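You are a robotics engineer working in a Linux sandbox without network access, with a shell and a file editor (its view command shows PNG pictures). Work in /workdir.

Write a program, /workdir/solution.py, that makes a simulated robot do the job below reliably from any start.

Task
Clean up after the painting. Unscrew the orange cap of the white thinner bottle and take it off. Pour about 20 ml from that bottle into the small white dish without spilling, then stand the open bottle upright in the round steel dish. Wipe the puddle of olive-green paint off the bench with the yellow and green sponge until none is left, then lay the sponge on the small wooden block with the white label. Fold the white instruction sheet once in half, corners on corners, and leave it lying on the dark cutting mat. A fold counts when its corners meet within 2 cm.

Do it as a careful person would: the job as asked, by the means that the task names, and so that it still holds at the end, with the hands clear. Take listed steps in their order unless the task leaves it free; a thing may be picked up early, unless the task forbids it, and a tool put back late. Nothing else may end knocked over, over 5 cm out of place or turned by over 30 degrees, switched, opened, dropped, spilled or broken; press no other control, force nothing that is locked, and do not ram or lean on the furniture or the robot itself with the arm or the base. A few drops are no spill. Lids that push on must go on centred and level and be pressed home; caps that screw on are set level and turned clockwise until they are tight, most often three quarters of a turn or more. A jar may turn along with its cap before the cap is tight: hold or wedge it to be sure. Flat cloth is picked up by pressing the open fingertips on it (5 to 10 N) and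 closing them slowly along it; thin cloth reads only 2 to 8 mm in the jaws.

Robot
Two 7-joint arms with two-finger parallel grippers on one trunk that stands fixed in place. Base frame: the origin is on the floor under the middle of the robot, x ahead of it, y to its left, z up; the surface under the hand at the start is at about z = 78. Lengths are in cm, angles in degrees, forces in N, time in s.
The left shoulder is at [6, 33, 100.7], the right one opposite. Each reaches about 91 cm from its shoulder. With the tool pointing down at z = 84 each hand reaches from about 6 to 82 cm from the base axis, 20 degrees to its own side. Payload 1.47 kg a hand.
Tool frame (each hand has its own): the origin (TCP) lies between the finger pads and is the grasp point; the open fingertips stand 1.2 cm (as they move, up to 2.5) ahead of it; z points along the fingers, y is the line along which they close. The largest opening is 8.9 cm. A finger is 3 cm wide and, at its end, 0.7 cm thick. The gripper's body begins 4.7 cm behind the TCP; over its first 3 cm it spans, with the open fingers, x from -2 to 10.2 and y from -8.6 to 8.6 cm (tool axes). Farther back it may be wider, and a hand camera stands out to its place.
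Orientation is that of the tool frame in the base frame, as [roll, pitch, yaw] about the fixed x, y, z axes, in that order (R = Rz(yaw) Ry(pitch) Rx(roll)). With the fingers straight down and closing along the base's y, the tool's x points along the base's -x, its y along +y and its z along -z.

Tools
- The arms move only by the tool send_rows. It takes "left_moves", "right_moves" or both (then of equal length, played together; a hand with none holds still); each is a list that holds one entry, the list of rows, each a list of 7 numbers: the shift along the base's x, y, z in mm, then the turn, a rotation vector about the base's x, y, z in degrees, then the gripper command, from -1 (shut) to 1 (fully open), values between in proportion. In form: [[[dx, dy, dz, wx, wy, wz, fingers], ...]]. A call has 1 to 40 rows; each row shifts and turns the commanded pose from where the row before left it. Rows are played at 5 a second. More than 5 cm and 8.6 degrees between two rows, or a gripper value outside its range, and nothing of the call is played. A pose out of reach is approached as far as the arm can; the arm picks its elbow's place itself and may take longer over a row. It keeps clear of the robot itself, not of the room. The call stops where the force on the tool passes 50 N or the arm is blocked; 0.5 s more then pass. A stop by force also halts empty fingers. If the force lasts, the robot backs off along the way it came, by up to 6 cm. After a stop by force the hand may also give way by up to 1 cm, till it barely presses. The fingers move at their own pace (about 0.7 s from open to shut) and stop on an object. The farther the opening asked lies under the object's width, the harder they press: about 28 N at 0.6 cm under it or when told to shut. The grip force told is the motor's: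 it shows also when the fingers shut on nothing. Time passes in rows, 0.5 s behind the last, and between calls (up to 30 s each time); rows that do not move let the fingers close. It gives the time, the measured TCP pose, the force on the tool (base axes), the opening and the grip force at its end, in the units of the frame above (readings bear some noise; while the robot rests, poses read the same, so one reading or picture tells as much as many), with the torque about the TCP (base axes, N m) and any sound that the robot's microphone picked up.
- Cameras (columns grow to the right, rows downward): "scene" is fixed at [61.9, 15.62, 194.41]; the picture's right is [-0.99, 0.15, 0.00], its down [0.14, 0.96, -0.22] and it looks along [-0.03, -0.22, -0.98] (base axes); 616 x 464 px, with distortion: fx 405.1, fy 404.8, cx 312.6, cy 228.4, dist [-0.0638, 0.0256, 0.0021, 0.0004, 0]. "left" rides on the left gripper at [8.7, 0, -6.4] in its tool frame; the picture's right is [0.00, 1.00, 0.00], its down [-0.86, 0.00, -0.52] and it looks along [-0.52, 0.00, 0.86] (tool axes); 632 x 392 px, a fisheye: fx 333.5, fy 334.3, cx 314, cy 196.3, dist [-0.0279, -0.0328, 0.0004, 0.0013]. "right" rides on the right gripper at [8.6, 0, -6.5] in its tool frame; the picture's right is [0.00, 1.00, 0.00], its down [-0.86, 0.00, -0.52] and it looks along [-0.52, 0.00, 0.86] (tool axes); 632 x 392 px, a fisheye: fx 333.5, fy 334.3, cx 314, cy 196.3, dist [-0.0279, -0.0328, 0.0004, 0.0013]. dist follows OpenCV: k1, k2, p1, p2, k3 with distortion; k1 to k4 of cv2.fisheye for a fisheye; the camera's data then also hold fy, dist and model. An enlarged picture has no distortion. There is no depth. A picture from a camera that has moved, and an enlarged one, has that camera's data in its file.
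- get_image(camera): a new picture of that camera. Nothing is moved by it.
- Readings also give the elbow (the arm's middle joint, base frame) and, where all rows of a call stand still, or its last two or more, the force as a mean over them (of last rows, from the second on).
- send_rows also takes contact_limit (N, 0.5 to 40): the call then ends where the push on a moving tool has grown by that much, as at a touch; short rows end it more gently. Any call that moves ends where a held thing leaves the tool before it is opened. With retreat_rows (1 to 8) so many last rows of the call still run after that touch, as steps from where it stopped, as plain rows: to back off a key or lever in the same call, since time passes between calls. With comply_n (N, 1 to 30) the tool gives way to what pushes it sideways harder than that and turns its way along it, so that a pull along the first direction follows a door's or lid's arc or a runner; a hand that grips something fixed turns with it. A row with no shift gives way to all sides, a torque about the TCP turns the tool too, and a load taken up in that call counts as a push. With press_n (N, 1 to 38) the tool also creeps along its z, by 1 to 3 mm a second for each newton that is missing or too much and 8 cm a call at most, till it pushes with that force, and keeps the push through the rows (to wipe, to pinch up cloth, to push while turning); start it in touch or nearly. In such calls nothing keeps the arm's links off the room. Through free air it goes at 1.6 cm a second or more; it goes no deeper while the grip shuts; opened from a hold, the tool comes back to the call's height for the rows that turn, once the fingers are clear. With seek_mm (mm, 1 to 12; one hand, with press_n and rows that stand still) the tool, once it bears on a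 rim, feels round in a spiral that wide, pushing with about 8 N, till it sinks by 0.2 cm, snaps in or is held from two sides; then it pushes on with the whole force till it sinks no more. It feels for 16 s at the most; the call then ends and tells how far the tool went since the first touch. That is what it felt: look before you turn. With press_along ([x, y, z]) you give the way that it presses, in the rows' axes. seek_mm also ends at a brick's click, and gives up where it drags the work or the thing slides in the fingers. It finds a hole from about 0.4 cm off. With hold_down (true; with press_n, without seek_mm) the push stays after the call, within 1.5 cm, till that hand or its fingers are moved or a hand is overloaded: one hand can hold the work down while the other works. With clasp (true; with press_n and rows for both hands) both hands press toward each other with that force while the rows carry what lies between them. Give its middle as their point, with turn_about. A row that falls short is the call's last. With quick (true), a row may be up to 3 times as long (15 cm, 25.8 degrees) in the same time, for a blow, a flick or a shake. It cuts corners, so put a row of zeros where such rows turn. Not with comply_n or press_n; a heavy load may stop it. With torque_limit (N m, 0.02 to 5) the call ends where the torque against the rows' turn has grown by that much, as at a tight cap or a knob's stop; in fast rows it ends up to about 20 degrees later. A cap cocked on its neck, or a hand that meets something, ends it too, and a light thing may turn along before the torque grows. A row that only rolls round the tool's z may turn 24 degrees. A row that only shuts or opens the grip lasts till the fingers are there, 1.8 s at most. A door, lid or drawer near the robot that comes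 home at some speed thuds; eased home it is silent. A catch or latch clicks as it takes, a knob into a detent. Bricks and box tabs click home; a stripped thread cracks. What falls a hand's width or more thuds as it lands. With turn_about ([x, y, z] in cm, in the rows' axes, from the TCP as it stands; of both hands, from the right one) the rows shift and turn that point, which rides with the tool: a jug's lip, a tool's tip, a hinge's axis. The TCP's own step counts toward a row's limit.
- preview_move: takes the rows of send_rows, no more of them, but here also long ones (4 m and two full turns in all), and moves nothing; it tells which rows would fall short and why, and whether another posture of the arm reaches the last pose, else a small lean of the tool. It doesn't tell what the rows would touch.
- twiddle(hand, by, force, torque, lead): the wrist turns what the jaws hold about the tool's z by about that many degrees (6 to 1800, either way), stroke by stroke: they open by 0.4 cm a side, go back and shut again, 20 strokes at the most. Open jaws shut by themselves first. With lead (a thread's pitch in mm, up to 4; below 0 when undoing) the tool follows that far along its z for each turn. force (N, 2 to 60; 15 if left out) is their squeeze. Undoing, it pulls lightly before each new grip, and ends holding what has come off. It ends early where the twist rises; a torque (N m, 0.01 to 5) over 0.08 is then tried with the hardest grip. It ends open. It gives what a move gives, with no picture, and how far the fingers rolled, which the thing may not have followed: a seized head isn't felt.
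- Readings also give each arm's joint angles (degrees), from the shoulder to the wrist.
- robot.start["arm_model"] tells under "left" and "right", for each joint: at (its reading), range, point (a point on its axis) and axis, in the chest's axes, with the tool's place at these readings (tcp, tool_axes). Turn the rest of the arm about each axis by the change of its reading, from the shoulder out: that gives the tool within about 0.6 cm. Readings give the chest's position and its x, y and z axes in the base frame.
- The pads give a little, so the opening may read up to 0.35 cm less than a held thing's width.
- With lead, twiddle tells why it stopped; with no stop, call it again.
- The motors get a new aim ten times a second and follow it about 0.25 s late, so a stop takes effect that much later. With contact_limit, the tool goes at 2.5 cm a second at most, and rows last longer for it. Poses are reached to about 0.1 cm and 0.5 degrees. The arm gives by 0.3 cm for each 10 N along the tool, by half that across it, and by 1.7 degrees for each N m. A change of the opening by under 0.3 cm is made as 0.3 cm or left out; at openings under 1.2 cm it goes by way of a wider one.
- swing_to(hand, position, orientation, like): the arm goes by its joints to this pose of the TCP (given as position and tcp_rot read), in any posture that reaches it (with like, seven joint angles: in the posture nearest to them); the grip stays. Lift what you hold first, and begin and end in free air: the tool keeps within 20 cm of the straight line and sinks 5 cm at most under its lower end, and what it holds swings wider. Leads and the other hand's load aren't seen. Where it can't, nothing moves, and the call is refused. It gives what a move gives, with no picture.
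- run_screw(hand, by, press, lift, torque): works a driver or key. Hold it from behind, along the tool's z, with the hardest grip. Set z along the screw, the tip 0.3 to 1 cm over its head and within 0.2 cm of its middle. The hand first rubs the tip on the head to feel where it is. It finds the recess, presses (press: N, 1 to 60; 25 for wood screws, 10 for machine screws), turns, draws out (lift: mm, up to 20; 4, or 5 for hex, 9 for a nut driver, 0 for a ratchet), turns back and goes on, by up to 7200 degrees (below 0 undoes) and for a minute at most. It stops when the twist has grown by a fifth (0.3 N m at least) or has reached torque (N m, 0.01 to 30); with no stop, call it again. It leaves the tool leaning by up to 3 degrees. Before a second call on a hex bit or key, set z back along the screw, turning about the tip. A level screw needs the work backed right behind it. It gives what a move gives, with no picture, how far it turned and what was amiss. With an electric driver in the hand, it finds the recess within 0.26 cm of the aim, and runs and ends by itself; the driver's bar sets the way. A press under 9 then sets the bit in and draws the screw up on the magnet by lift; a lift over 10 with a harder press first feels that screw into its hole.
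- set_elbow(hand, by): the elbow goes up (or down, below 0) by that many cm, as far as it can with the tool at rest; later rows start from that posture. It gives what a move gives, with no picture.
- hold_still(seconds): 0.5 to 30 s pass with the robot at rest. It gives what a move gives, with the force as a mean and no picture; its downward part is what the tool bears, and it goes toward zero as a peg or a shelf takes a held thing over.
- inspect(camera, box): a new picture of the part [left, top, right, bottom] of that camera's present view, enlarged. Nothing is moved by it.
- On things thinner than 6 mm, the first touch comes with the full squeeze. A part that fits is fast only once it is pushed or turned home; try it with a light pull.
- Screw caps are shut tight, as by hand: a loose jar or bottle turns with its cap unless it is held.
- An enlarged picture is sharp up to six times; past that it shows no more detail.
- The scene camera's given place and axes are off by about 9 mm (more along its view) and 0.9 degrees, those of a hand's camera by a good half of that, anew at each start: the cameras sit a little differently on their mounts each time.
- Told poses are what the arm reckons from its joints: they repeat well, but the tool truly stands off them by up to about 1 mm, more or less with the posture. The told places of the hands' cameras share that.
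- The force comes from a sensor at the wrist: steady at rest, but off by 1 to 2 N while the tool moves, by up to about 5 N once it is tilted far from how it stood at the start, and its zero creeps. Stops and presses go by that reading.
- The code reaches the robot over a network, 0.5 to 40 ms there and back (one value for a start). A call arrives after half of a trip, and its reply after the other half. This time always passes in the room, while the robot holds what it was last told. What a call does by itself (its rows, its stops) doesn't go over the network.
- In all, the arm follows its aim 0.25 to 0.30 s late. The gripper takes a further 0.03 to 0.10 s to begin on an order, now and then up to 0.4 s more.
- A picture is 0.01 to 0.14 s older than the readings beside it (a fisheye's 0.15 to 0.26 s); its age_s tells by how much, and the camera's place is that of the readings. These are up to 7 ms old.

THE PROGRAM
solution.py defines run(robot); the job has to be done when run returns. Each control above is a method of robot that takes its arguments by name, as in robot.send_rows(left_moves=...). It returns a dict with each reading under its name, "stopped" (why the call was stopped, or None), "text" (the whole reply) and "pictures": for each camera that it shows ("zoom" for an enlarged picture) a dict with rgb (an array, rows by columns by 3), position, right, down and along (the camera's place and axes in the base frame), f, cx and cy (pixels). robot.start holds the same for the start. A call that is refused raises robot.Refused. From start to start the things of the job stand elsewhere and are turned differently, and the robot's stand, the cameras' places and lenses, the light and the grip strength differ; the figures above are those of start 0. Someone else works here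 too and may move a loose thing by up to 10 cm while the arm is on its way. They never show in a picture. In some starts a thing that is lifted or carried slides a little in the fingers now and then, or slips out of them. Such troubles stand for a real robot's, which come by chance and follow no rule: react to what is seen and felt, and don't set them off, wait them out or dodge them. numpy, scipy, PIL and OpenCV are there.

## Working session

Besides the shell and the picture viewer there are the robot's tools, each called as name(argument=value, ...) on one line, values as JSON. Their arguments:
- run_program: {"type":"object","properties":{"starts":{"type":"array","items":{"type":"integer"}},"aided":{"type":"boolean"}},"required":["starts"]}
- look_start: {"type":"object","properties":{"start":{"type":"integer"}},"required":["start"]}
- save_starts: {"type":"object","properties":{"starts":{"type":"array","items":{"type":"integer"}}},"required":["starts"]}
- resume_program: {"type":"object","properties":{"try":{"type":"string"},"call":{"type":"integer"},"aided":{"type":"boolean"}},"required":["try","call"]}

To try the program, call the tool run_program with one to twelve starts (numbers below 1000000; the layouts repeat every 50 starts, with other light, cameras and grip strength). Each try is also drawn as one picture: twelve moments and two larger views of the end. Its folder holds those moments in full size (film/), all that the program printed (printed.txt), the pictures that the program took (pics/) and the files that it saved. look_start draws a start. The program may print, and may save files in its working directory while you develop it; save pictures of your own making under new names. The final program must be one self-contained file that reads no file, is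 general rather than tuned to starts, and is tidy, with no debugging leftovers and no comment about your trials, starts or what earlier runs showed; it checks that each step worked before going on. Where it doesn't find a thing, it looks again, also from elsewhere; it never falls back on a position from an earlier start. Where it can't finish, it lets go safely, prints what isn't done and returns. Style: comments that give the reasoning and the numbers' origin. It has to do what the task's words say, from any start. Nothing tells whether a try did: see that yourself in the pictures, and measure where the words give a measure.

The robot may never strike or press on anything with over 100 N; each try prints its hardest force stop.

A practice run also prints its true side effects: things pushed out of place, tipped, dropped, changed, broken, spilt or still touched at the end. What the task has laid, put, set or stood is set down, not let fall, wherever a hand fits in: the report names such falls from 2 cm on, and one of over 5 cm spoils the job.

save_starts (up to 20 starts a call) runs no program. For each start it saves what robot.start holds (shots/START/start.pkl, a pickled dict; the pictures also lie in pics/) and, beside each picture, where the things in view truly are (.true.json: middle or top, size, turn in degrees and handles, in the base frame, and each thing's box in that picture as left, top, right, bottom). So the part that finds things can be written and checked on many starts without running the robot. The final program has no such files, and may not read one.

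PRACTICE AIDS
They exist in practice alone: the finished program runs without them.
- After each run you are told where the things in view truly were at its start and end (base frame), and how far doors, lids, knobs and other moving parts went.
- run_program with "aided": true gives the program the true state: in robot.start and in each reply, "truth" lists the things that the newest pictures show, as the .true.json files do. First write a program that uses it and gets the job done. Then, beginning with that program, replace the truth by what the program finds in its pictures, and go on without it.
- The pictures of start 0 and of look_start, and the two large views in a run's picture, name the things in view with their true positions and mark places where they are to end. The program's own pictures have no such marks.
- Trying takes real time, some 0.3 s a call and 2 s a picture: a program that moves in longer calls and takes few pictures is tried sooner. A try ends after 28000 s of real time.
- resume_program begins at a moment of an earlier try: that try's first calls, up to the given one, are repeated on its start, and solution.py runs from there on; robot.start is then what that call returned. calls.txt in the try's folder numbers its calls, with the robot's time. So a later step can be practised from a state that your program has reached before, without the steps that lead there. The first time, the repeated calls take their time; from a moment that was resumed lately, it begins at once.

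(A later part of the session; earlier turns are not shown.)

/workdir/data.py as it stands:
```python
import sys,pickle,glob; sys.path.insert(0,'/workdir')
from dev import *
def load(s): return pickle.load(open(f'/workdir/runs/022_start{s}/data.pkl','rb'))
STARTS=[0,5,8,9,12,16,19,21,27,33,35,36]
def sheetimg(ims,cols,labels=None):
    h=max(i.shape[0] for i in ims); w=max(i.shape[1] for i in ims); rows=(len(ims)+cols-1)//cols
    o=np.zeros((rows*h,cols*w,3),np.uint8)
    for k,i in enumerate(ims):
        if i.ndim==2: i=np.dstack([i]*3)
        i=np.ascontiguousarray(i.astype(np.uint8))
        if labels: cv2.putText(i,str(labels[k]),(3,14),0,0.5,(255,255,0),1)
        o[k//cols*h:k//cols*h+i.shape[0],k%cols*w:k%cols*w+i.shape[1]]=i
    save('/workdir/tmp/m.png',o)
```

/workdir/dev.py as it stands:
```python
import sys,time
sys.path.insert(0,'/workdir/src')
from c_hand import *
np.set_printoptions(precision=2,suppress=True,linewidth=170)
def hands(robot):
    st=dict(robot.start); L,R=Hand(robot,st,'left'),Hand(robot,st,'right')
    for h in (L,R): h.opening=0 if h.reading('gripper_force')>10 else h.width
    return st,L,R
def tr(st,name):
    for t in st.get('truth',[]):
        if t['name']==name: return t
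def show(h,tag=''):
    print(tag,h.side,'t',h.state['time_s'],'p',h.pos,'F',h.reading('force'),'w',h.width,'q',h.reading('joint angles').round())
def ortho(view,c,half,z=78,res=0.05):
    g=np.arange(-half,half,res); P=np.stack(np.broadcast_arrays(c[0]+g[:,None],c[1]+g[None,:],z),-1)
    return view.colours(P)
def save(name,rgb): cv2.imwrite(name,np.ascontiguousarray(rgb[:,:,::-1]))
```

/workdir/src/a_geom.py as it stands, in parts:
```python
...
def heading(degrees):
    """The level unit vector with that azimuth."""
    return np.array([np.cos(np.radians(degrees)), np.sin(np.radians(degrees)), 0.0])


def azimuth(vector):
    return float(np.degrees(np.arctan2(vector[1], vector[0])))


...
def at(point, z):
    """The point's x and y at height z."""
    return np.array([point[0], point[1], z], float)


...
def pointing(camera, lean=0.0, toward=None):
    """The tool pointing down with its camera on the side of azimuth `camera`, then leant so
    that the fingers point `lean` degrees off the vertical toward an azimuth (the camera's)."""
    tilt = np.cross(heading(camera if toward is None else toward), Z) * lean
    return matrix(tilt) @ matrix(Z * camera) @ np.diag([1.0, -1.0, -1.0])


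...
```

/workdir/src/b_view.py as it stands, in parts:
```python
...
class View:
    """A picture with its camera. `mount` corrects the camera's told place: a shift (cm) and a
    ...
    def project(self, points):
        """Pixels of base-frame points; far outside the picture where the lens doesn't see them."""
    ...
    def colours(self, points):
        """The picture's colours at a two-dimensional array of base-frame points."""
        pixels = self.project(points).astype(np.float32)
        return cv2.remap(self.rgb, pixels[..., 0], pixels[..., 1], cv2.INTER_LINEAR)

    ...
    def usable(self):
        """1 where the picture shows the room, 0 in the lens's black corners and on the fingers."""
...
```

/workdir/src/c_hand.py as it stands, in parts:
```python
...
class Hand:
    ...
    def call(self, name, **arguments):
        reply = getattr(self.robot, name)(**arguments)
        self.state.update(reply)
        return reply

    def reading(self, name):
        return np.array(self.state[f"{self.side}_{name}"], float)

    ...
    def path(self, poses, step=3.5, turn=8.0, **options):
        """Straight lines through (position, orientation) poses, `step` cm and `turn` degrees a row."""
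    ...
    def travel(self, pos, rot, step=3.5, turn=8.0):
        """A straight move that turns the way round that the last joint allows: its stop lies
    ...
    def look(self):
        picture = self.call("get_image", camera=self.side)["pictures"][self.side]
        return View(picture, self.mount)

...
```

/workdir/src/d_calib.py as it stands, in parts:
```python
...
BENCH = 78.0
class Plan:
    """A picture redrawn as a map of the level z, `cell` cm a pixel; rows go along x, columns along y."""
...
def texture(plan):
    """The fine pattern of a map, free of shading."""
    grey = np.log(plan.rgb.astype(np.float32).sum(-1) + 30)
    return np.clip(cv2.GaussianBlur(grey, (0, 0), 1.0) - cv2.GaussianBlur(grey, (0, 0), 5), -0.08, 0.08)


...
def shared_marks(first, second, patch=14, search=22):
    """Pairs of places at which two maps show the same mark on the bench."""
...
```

```bash
cd /workdir && cat > tmp/c2.py <<'EOF'
import sys; sys.path.insert(0,'/workdir')
from data import *
from d_calib import *
M=pickle.load(open('/workdir/tmp/mounts.pkl','rb'))
for s in (0,12,19):
    P,T=load(s)
    names=[n for n in P if n.split('_')[1] in ('start','s1','s2','s3')]
    maps=[]
    for n in names:
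        view=View(P[n],M[s][n.split('_')[0]])
        plan = Plan(view, (50, 0), (32, 64), BENCH, 0.125)
        red, green, blue = np.moveaxis(cv2.blur(plan.rgb, (9, 9)).astype(float), -1, 0)
        near = np.linalg.norm(plan.points - view.position, axis=-1) < 62
        maps.append((plan, texture(plan), plan.seen & near & (red + green > 2.5 * blue)))
    for i in range(len(names)):
        for j in range(i):
            p=np.array(list(shared_marks(maps[i],maps[j])))
            if len(p)>10:
                d=(p[:,0]-p[:,1])[:,:2]; m=np.median(d,0)
                print(s,names[i],names[j],len(p),m,np.median(np.abs(d-m),0))
EOF
python tmp/c2.py
```

```text
0 right_start left_start 52 [-0.01  0.09] [0.03 0.1 ]
0 left_s1 left_start 41 [-0.03  0.05] [0.02 0.05]
0 left_s1 right_start 38 [0.01 0.02] [0.01 0.06]
0 right_s1 left_start 39 [-0.08  0.12] [0.05 0.21]
0 right_s1 right_start 58 [-0.07 -0.05] [0.02 0.08]
0 right_s1 left_s1 28 [-0.09 -0.13] [0.03 0.1 ]
0 left_s2 left_start 41 [ 0.01 -0.14] [0.1  0.08]
0 left_s2 right_start 22 [ 0.05 -0.14] [0.03 0.03]
0 left_s2 left_s1 41 [ 0.05 -0.14] [0.07 0.07]
0 left_s2 right_s1 18 [ 0.13 -0.05] [0.02 0.07]
0 left_s3 left_start 58 [-0.04  0.02] [0.04 0.05]
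0 left_s3 right_start 46 [-0.   -0.05] [0.02 0.07]
0 left_s3 left_s1 55 [-0.01 -0.04] [0.02 0.06]
0 left_s3 right_s1 39 [0.05 0.01] [0.05 0.15]
0 left_s3 left_s2 34 [-0.1   0.09] [0.04 0.06]
0 right_s2 left_start 35 [0.   0.07] [0.02 0.17]
0 right_s2 right_start 40 [-0.02 -0.14] [0.04 0.11]
0 right_s2 left_s1 12 [ 0.03 -0.07] [0.03 0.09]
0 right_s2 right_s1 46 [ 0.03 -0.09] [0.07 0.18]
0 right_s2 left_s3 36 [ 0.02 -0.03] [0.02 0.09]
0 right_s3 left_start 49 [-0.02  0.1 ] [0.1  0.12]
0 right_s3 right_start 71 [-0.13 -0.03] [0.13 0.08]
0 right_s3 left_s1 40 [ 0.04 -0.04] [0.05 0.06]
0 right_s3 right_s1 56 [-0.03  0.07] [0.13 0.1 ]
0 right_s3 left_s2 34 [0.   0.12] [0.12 0.12]
0 right_s3 left_s3 59 [0.02 0.  ] [0.09 0.09]
0 right_s3 right_s2 45 [-0.09  0.31] [0.03 0.27]
12 right_start left_start 53 [0.   0.14] [0.03 0.08]
12 left_s1 left_start 58 [-0.18  0.14] [0.03 0.06]
12 left_s1 right_start 36 [-0.16  0.02] [0.05 0.13]
12 right_s1 left_start 50 [-0.1   0.12] [0.06 0.2 ]
12 right_s1 right_start 68 [-0.1  -0.05] [0.04 0.14]
12 right_s1 left_s1 35 [ 0.   -0.19] [0.05 0.1 ]
12 left_s2 left_start 52 [-0.03  0.21] [0.15 0.09]
12 left_s2 right_start 23 [0.   0.07] [0.08 0.14]
12 left_s2 left_s1 48 [0.11 0.03] [0.14 0.13]
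12 left_s2 right_s1 16 [0.23 0.2 ] [0.04 0.11]
12 left_s3 left_start 63 [-0.04  0.02] [0.09 0.07]
12 left_s3 right_start 49 [ 0.01 -0.19] [0.06 0.21]
12 left_s3 left_s1 67 [ 0.08 -0.17] [0.13 0.12]
12 left_s3 right_s1 44 [ 0.17 -0.02] [0.05 0.15]
12 left_s3 left_s2 51 [-0.1  -0.25] [0.06 0.1 ]
12 right_s2 left_start 51 [0.05 0.1 ] [0.03 0.12]
12 right_s2 right_start 42 [ 0.05 -0.16] [0.06 0.17]
12 right_s2 left_s1 27 [ 0.22 -0.11] [0.01 0.06]
12 right_s2 right_s1 50 [ 0.15 -0.05] [0.03 0.12]
12 right_s2 left_s3 42 [-0.03  0.09] [0.04 0.13]
12 right_s3 left_start 65 [-0.02  0.19] [0.04 0.15]
12 right_s3 right_start 58 [-0.1  -0.01] [0.09 0.13]
12 right_s3 left_s1 36 [ 0.17 -0.05] [0.04 0.1 ]
12 right_s3 right_s1 56 [0.01 0.14] [0.08 0.18]
12 right_s3 left_s2 28 [-0.09 -0.17] [0.09 0.16]
12 right_s3 left_s3 50 [-0.05  0.14] [0.1  0.17]
12 right_s3 right_s2 42 [-0.17  0.23] [0.06 0.16]
19 right_start left_start 49 [0.02 0.06] [0.03 0.08]
19 left_s1 left_start 61 [0.04 0.42] [0.04 0.07]
19 left_s1 right_start 44 [0.02 0.35] [0.04 0.08]
19 right_s1 left_start 36 [ 0.08 -0.07] [0.05 0.09]
19 right_s1 right_start 65 [ 0.02 -0.02] [0.02 0.12]
19 right_s1 left_s1 25 [ 0.   -0.52] [0.04 0.12]
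19 left_s2 left_start 40 [ 0.04 -0.02] [0.03 0.08]
19 left_s2 right_start 36 [ 0.04 -0.05] [0.02 0.09]
19 left_s2 left_s1 43 [-0.02 -0.43] [0.03 0.09]
19 left_s2 right_s1 31 [-0.01  0.08] [0.03 0.09]
19 left_s3 left_start 55 [-0.03 -0.04] [0.08 0.14]
19 left_s3 right_start 44 [-0.   -0.16] [0.03 0.12]
19 left_s3 left_s1 50 [-0.13 -0.46] [0.13 0.11]
19 left_s3 right_s1 26 [-0.01  0.02] [0.04 0.12]
19 left_s3 left_s2 43 [-0.07  0.01] [0.03 0.06]
19 right_s2 left_start 28 [0.07 0.24] [0.04 0.09]
19 right_s2 right_start 45 [-0.03  0.25] [0.06 0.12]
19 right_s2 right_s1 43 [-0.04  0.22] [0.05 0.24]
19 right_s2 left_s3 24 [-0.13  0.32] [0.03 0.2 ]
19 right_s3 left_start 41 [0.03 0.  ] [0.03 0.07]
19 right_s3 right_start 57 [ 0.   -0.02] [0.02 0.08]
19 right_s3 left_s1 31 [-0.01 -0.4 ] [0.04 0.1 ]
19 right_s3 right_s1 59 [-0.01 -0.01] [0.03 0.13]
19 right_s3 left_s2 29 [-0.02  0.  ] [0.02 0.04]
19 right_s3 left_s3 45 [-0.01 -0.02] [0.04 0.12]
19 right_s3 right_s2 48 [ 0.05 -0.27] [0.06 0.16]
```

```bash
cd /workdir && cat > solution.py <<'EOF'
import sys; sys.path.insert(0,'/workdir')
from dev import *
from d_calib import *
import pickle
def run(robot):
    st,L,R=hands(robot)
    def test(h,name):
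        vs=[]
        for k in range(4):
            v=h.look(); vs.append(v); print(name,k,st['time_s'],h.pos,h.reading('tcp_rot'),v.position)
            if k==1: time.sleep(0.4)
            elif k==2: h.call('hold_still',seconds=1.0)
        g=[cv2.cvtColor(v.rgb,cv2.COLOR_RGB2GRAY).astype(np.float32)[20:250,100:530] for v in vs]
        print([np.round(cv2.phaseCorrelate(x,g[-1])[0],2) for x in g])
    L.travel(np.array([33,28,112.]),pointing(-170)); test(L,'s1')
    L.travel(np.array([42,10,110.]),pointing(-90)); test(L,'s2')
    L.travel(np.array([40,22,110.]),pointing(0,31)); test(L,'s3')
EOF
```

```text
(no output)
```

run_program(starts=[19])

```text
start 19: the program ran to its end; ended at 14 s after 18 calls; force stops 0; side effects: sponge was laid on the spill, not wiped over it; picture: runs/023_start19/film.png
truly, at the start (base frame, cm): thinner bottle middle [31.9, -5.9, 83.8], turned -41.0 degrees; white mixing dish middle [28.1, -19.4, 79.1], turned -9.0 degrees; dish top [26.0, 39.1, 79.4], turned -134.0 degrees; sponge middle [39.4, 21.3, 79.6]; wooden display base middle [38.0, -36.9, 78.9], turned 137.0 degrees; instruction sheet middle [60.7, 2.5, 78.3], its own corners [[45.2, 11.8, 78.0], [46.7, -8.9, 78.0], [76.1, -6.8, 78.3], [74.6, 13.9, 78.4]], 100% lying open; cutting mat top [70.3, 3.8, 78.3], turned -90.0 degrees; thinner cap middle [31.9, -5.9, 89.2], turned -41.0 degrees; timer dial middle [52.5, -33.5, 82.8], turned to 0.0 degrees (shut 0.0, open 355.0); left mouse button middle [60.3, -20.0, 81.0], turned to -0.0 degrees (shut 0.0, open 2.0); black computer mouse middle [58.0, -21.9, 80.1], turned -87.0 degrees; right mouse button middle [60.6, -23.5, 81.0], turned to -0.0 degrees (shut 0.0, open 2.0); kitchen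 timer middle [52.5, -33.5, 79.7], turned -90.0 degrees; steel parts dish middle [26.0, 39.1, 80.1], turned -134.0 degrees; curved black tubing middle [60.0, 18.8, 78.4]; narrow sprue middle [64.8, 25.7, 78.7], turned -90.0 degrees
truly, at the end (base frame, cm): thinner bottle middle [31.9, -5.9, 83.8], turned -41.0 degrees; white mixing dish middle [28.1, -19.4, 79.1], turned -9.0 degrees; dish top [26.0, 39.1, 79.4], turned -134.0 degrees; sponge middle [39.4, 21.3, 79.6]; wooden display base middle [38.0, -36.9, 78.9], turned 137.0 degrees; instruction sheet middle [60.7, 2.5, 78.3], its own corners [[45.2, 11.8, 78.0], [46.7, -8.9, 78.0], [76.1, -6.8, 78.3], [74.6, 13.9, 78.4]], 100% lying open; cutting mat top [70.3, 3.8, 78.3], turned -90.0 degrees; thinner cap middle [31.9, -5.9, 89.2], turned -41.0 degrees; timer dial middle [52.5, -33.5, 82.8], turned to 0.0 degrees (shut 0.0, open 355.0); left mouse button middle [60.3, -20.0, 81.0], turned to -0.0 degrees (shut 0.0, open 2.0); black computer mouse middle [58.0, -21.9, 80.1], turned -87.0 degrees; right mouse button middle [60.6, -23.5, 81.0], turned to -0.0 degrees (shut 0.0, open 2.0); curved black tubing middle [60.0, 18.8, 78.4]; steel parts dish middle [26.0, 39.1, 80.1], turned -134.0 degrees; scroll wheel middle [61.2, -21.7, 80.2], turned to 0.0 degrees (shut 0.0, open 360.0); kitchen timer middle [52.5, -33.5, 79.7], turned -90.0 degrees
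truly, parts that move: timer dial turns from 0 (shut) to 355 (open) degrees: 0 at the start, 0 to 0 on the way, 0 at the end; left mouse button turns from 0 (shut) to 2 (open) degrees: -0 at the start, -0 to -0 on the way, -0 at the end; right mouse button turns from 0 (shut) to 2 (open) degrees: -0 at the start, -0 to -0 on the way, -0 at the end; scroll wheel turns from 0 (shut) to 360 (open) degrees: 0 at the start, 0 to 0 on the way, 0 at the end
s1 0 1.4 [ 32.94  28.06 111.95] [-179.9    0.2 -170. ] [ 24.39  26.59 118.37]
s1 1 1.4 [ 32.94  28.06 111.95] [-179.9    0.2 -170. ] [ 24.39  26.59 118.37]
s1 2 1.4 [ 32.94  28.06 111.95] [-179.9    0.2 -170. ] [ 24.4   26.54 118.4 ]
s1 3 3.5 [ 32.95  28.01 111.96] [ 179.9    0.2 -170. ] [ 24.4   26.53 118.4 ]
[array([-1.26, -0.64]), array([-1.02, -0.69]), array([ 0.12, -0.02]), array([-0.,  0.])]
s2 0 6.3 [ 42.06   9.92 110.07] [-179.9    0.1  -90.1] [ 41.99   1.26 116.49]
s2 1 6.3 [ 42.06   9.92 110.07] [-179.9    0.1  -90.1] [ 41.99   1.26 116.47]
s2 2 6.3 [ 42.06   9.92 110.07] [-179.9    0.1  -90.1] [ 41.96   1.31 116.47]
s2 3 8.4 [ 42.05   9.96 110.03] [-179.9    0.   -90.3] [ 41.95   1.31 116.47]
[array([1.23, 0.89]), array([1.22, 0.7 ]), array([0.01, 0.02]), array([0., 0.])]
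s3 0 11.7 [ 39.91  22.09 109.99] [179.8 -31.    0.4] [ 43.93  22.18 119.94]
s3 1 11.7 [ 39.91  22.09 109.99] [179.8 -31.    0.4] [ 43.92  22.17 119.95]
s3 2 11.7 [ 39.91  22.09 109.99] [179.8 -31.    0.4] [ 43.94  22.15 119.96]
s3 3 13.7 [ 39.92  22.08 110.01] [179.9 -31.    0.3] [ 43.95  22.15 119.95]
[array([0.36, 0.21]), array([0.25, 0.15]), array([-0.05, -0.01]), array([-0., -0.])]
```

```bash
cd /workdir && grep -l "laid on the spill" -r runs/*/ 2>/dev/null | head; cat > tmp/c3.py <<'EOF'
import sys; sys.path.insert(0,'/workdir')
from data import *
ims=[];lab=[]
for s in (5,12,27):
    P,T=load(s)
    for n in ('left_s1','right_s1','left_s2'):
        ims.append(P[n]['rgb']); lab.append(f'{s} {n}')
sheetimg(ims,3,lab)
EOF
python tmp/c3.py
```

```text
(no output)
```

View /workdir/tmp/m.png

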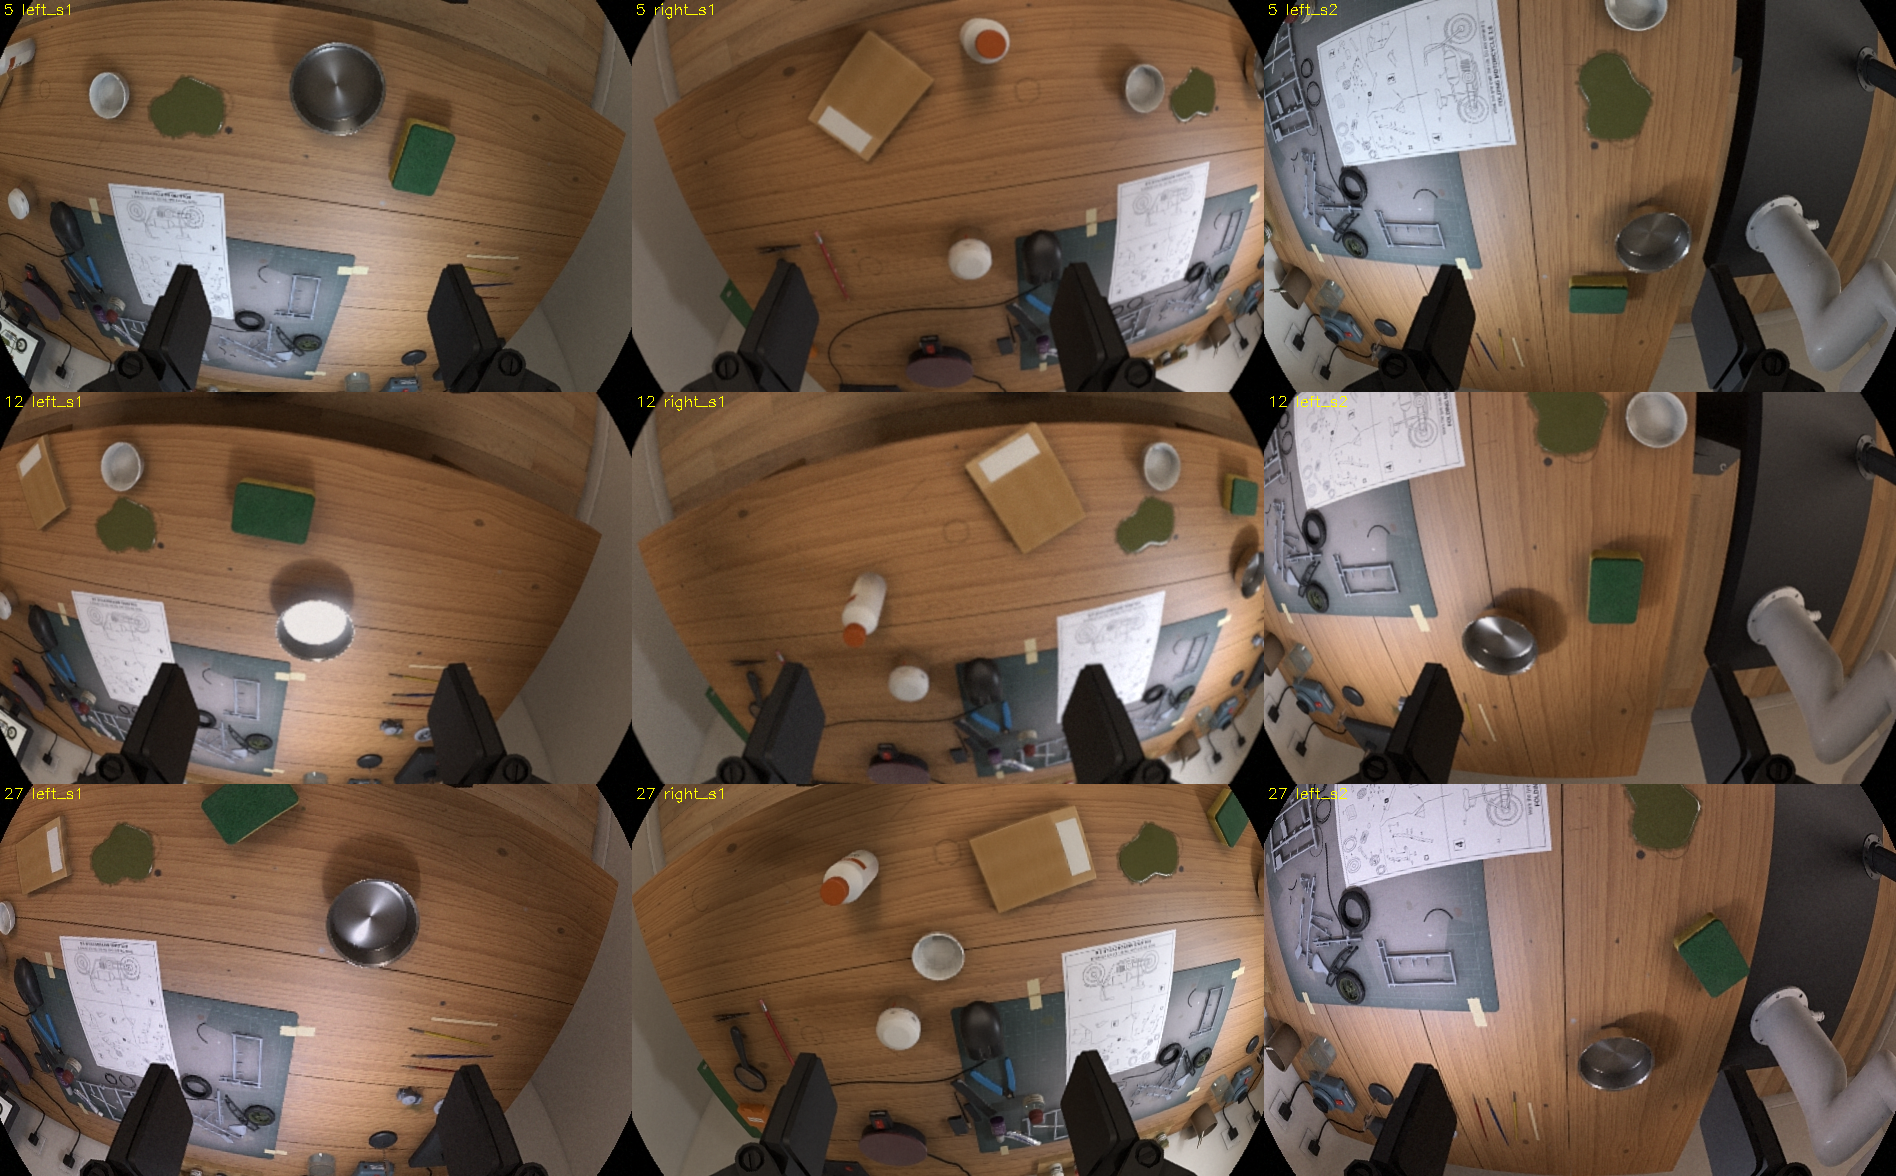

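```bash
cd /workdir && cat > tmp/c4.py <<'EOF'
import sys; sys.path.insert(0,'/workdir')
from data import *
from d_calib import *
import matplotlib; matplotlib.use('Agg'); import matplotlib.pyplot as plt
M=pickle.load(open('/workdir/tmp/mounts.pkl','rb'))
rng=np.random.default_rng(0)
def disc(c,r,z,n=30,r0=0):
    a=rng.uniform(0,6.28,n); q=np.sqrt(rng.uniform(r0**2,r*r,n)); return np.c_[c[0]+q*np.cos(a),c[1]+q*np.sin(a),np.full(n,z)]
S={}
casts=[]
for s in STARTS:
    P,T=load(s); c=lambda n:np.array(T[n]['centre'])
    for n in P:
        v=View(P[n],M[s][n.split('_')[0]]); us=v.usable()
        lg=np.log(cv2.GaussianBlur(v.rgb.astype(np.float32),(0,0),0.8)+4)
        F=np.dstack([lg[...,0]-lg[...,1],lg[...,2]-lg[...,1],lg[...,1]])
        w=(F[...,0]>0.15)&(F[...,1]<-0.2)&(us>0.5)
        ref=np.median(F[w],0); casts.append((s,n,ref))
        sh=c('instruction sheet')
        pts={'cap':disc(c('thinner cap'),1.0,89.9),'dish':disc(c('white mixing dish'),3.1,80.3),'steel':disc(c('steel parts dish'),5,82.2),
         'sponge':disc(c('sponge'),2.4,81.2),'block':disc(c('wooden display base'),2.4,79.8),'sheet':disc(sh,9,78.3),'paint':disc(sh+[-27,4,0],1.5,78),
         'bench':np.c_[rng.uniform(sh[0]-42,sh[0]-17,60),rng.uniform(-55,55,60),np.full(60,78)]}
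        for k,p in pts.items():
            px=v.project(p).round().astype(int); ok=(px[:,0]>=0)&(px[:,0]<632)&(px[:,1]>=0)&(px[:,1]<392)&(np.linalg.norm(p-v.position,axis=1)<62)
            px=px[ok]; px=px[us[px[:,1],px[:,0]]>0.5]
            S.setdefault(k,[]).append(np.c_[F[px[:,1],px[:,0]],F[px[:,1],px[:,0]]-ref])
fig,ax=plt.subplots(1,3,figsize=(19,7))
for k in ('bench','block','cap','dish','steel','sponge','sheet','paint'):
    a=np.concatenate(S[k]); ax[0].plot(a[:,0],a[:,1],'.',ms=1.5,label=k); ax[1].plot(a[:,3],a[:,4],'.',ms=1.5); ax[2].plot(a[:,3]-a[:,4],a[:,5],'.',ms=1.5)
    print(k,np.percentile(a,[5,50,95],axis=0).round(2).T.tolist())
ax[0].legend(markerscale=8)
for a in ax: a.grid()
plt.tight_layout(); plt.savefig('tmp/m.png',dpi=90)
for s in STARTS: print(s,[np.round([r for t,n,r in casts if t==s and n.startswith(side)],2).mean(0).round(2) for side in ('left','right')],np.std([r for t,n,r in casts if t==s and n.startswith('left')],0))
EOF
python tmp/c4.py
```

```text
Traceback (most recent call last):
  File "/workdir/tmp/c4.py", line 4, in <module>
    import matplotlib; matplotlib.use('Agg'); import matplotlib.pyplot as plt
    ^^^^^^^^^^^^^^^^^
ModuleNotFoundError: No module named 'matplotlib'
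```

View /workdir/tmp/m.png

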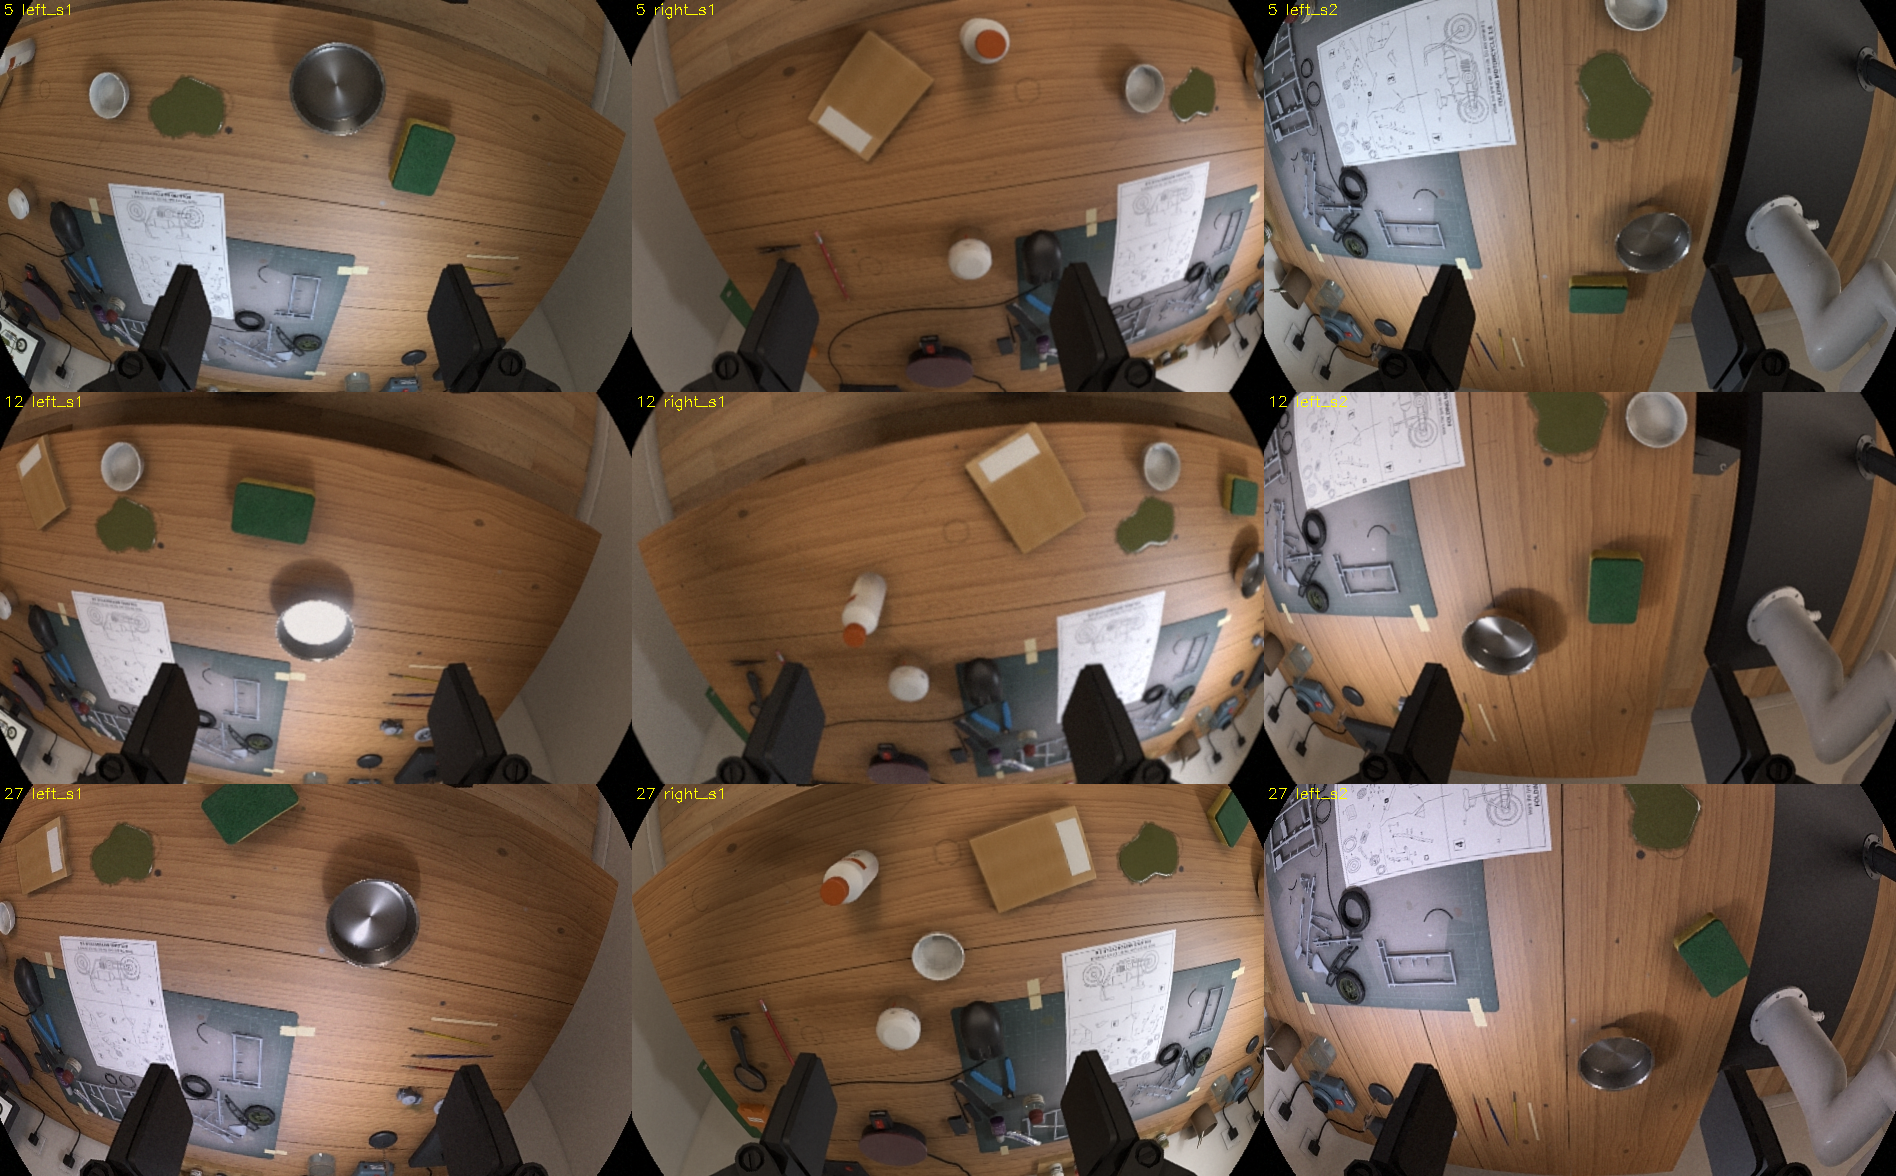

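```bash
cd /workdir && python - <<'EOF'
s=open('tmp/c4.py').read()
s=s.replace("import matplotlib; matplotlib.use('Agg'); import matplotlib.pyplot as plt\n","")
i=s.index("fig,ax="); j=s.index("for s in STARTS: print(s,[")
s=s[:i]+'''
cols={'bench':(150,90,40),'block':(255,200,0),'cap':(255,0,0),'dish':(0,0,255),'steel':(0,0,0),'sponge':(0,160,0),'sheet':(200,0,200),'paint':(130,130,0)}
im=[np.full((500,500,3),255,np.uint8) for _ in range(3)]
def plot(I,x,y,c,sc=(200,200),o=(250,250)):
    u=(o[0]+x*sc[0]).astype(int).clip(0,499); v=(o[1]-y*sc[1]).astype(int).clip(0,499); I[v,u]=c
for I in im:
    for k in range(0,500,50): I[k]=225; I[:,k]=225
for k in cols:
    a=np.concatenate(S[k]); plot(im[0],a[:,0],a[:,1],cols[k]); plot(im[1],a[:,3],a[:,4],cols[k]); plot(im[2],a[:,3]-a[:,4],a[:,5],cols[k],(100,100))
    print(k,np.percentile(a,[5,50,95],axis=0).round(2).T.tolist())
sheetimg(im,3)
'''+s[j:]
open('tmp/c4.py','w').write(s)
EOF
python tmp/c4.py
```

```text
bench [[0.03, 0.33, 0.4], [-0.53, -0.4, -0.09], [4.07, 4.53, 4.9], [-0.3, -0.0, 0.05], [-0.11, -0.0, 0.31], [-0.38, 0.05, 0.4]]
block [[0.25, 0.32, 0.35], [-0.55, -0.49, -0.36], [4.16, 4.52, 4.72], [-0.07, -0.03, -0.0], [-0.12, -0.08, 0.05], [-0.22, 0.07, 0.29]]
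cap [[0.41, 0.7, 0.77], [-0.91, -0.7, -0.23], [3.87, 4.12, 4.49], [0.06, 0.36, 0.42], [-0.5, -0.29, 0.21], [-0.57, -0.34, 0.16]]
dish [[-0.02, 0.06, 0.11], [-0.12, -0.06, 0.02], [4.41, 4.86, 5.14], [-0.34, -0.28, -0.24], [0.29, 0.35, 0.42], [0.0, 0.4, 0.62]]
steel [[-0.0, 0.1, 0.18], [-0.18, -0.09, 0.04], [3.71, 4.2, 5.13], [-0.33, -0.22, -0.17], [0.2, 0.29, 0.43], [-0.81, -0.35, 0.57]]
sponge [[-0.59, -0.47, -0.3], [-0.41, -0.35, -0.24], [4.14, 4.33, 4.6], [-0.89, -0.8, -0.65], [-0.03, 0.04, 0.18], [-0.39, -0.2, 0.05]]
sheet [[-0.05, 0.0, 0.04], [0.02, 0.05, 0.09], [5.2, 5.39, 5.53], [-0.36, -0.33, -0.31], [0.4, 0.44, 0.49], [0.71, 0.86, 1.08]]
paint [[-0.02, 0.05, 0.09], [-0.61, -0.55, -0.43], [4.17, 4.32, 4.49], [-0.32, -0.29, -0.26], [-0.21, -0.15, -0.05], [-0.31, -0.18, -0.01]]
0 [array([ 0.3 , -0.36,  4.6 ], dtype=float32), array([ 0.36, -0.42,  4.41], dtype=float32)] [0.01 0.01 0.04]
5 [array([ 0.29, -0.37,  4.47], dtype=float32), array([ 0.36, -0.43,  4.44], dtype=float32)] [0.01 0.01 0.06]
8 [array([ 0.28, -0.35,  4.59], dtype=float32), array([ 0.34, -0.45,  4.38], dtype=float32)] [0.01 0.01 0.05]
9 [array([ 0.24, -0.35,  4.57], dtype=float32), array([ 0.33, -0.42,  4.45], dtype=float32)] [0.01 0.01 0.07]
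12 [array([ 0.35, -0.4 ,  4.52], dtype=float32), array([ 0.34, -0.42,  4.49], dtype=float32)] [0.01 0.01 0.05]
16 [array([ 0.34, -0.39,  4.69], dtype=float32), array([ 0.33, -0.43,  4.38], dtype=float32)] [0.01 0.02 0.06]
19 [array([ 0.36, -0.39,  4.7 ], dtype=float32), array([ 0.34, -0.41,  4.48], dtype=float32)] [0.01 0.01 0.07]
21 [array([ 0.34, -0.35,  4.63], dtype=float32), array([ 0.35, -0.4 ,  4.46], dtype=float32)] [0.01 0.01 0.08]
27 [array([ 0.35, -0.35,  4.46], dtype=float32), array([ 0.34, -0.44,  4.4 ], dtype=float32)] [0.01 0.02 0.06]
33 [array([ 0.34, -0.38,  4.53], dtype=float32), array([ 0.37, -0.42,  4.44], dtype=float32)] [0.01 0.02 0.05]
35 [array([ 0.33, -0.39,  4.47], dtype=float32), array([ 0.35, -0.45,  4.22], dtype=float32)] [0.01 0.02 0.07]
36 [array([ 0.32, -0.4 ,  4.5 ], dtype=float32), array([ 0.37, -0.46,  4.36], dtype=float32)] [0.01 0.02 0.05]
```

View /workdir/tmp/m.png

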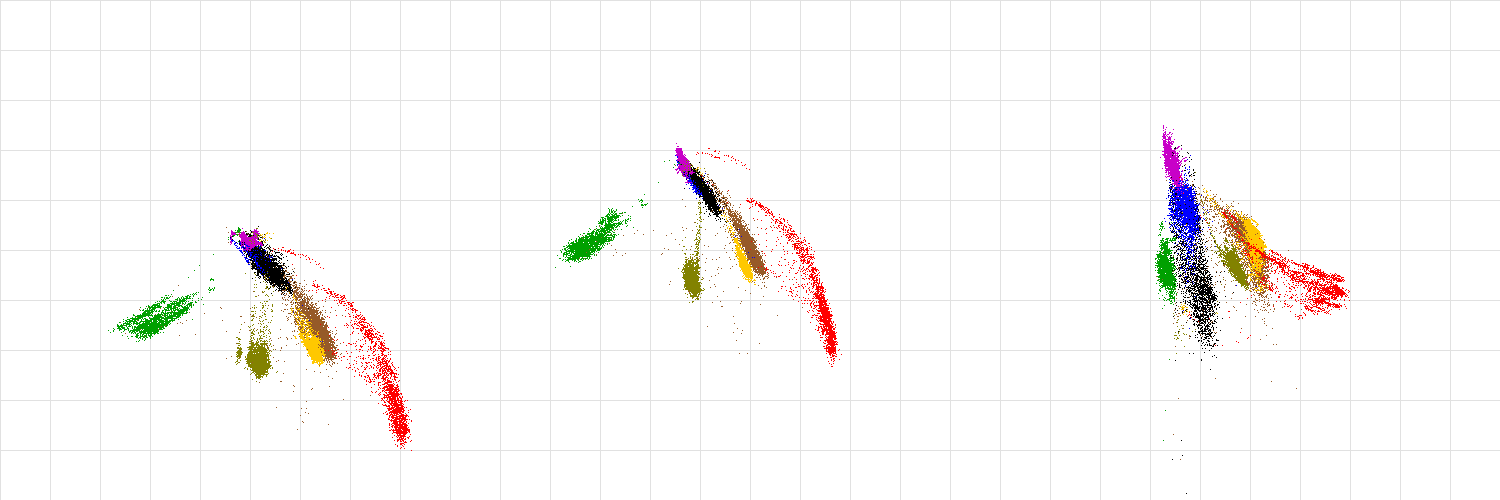

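```bash
cd /workdir && cat > tmp/c5.py <<'EOF'
import sys; sys.path.insert(0,'/workdir')
from data import *
from d_calib import *
M=pickle.load(open('/workdir/tmp/mounts.pkl','rb'))
ims=[]
def own(v,t,z,half,n=300):
    c=np.array(t['centre']); a=t.get('yaw')
    if a is None: k=np.array(t['corners']); a=azimuth(k[0]-k[3])
    g=np.linspace(-half,half,n); P=at(c,z)+g[None,:,None]*heading(a)+g[:,None,None]*heading(a-90)
    im=v.colours(P).copy()
    for k in range(-int(half),int(half)+1):
        u=int((k+half)/(2*half)*(n-1)); im[:6,u]=(0,255,255); im[u,:6]=(0,255,255)
    im[n//2,:]=im[n//2,:]//2; im[:,n//2]=im[:,n//2]//2
    return im
for s in (0,12,27):
    P,T=load(s)
    for n,name,z,half in (('right_block','wooden display base',79.75,9),('right_cap','thinner cap',89.9,4),('right_dish','white mixing dish',80.3,5),('left_steel','steel parts dish',82.2,8),('left_sponge','sponge',81.2,7)):
        ims.append(own(View(P[n],M[s][n.split('_')[0]]),T[name],z,half) if n in P else np.zeros((300,300,3),np.uint8))
sheetimg(ims,5)
EOF
python tmp/c5.py
```

```text
(no output)
```

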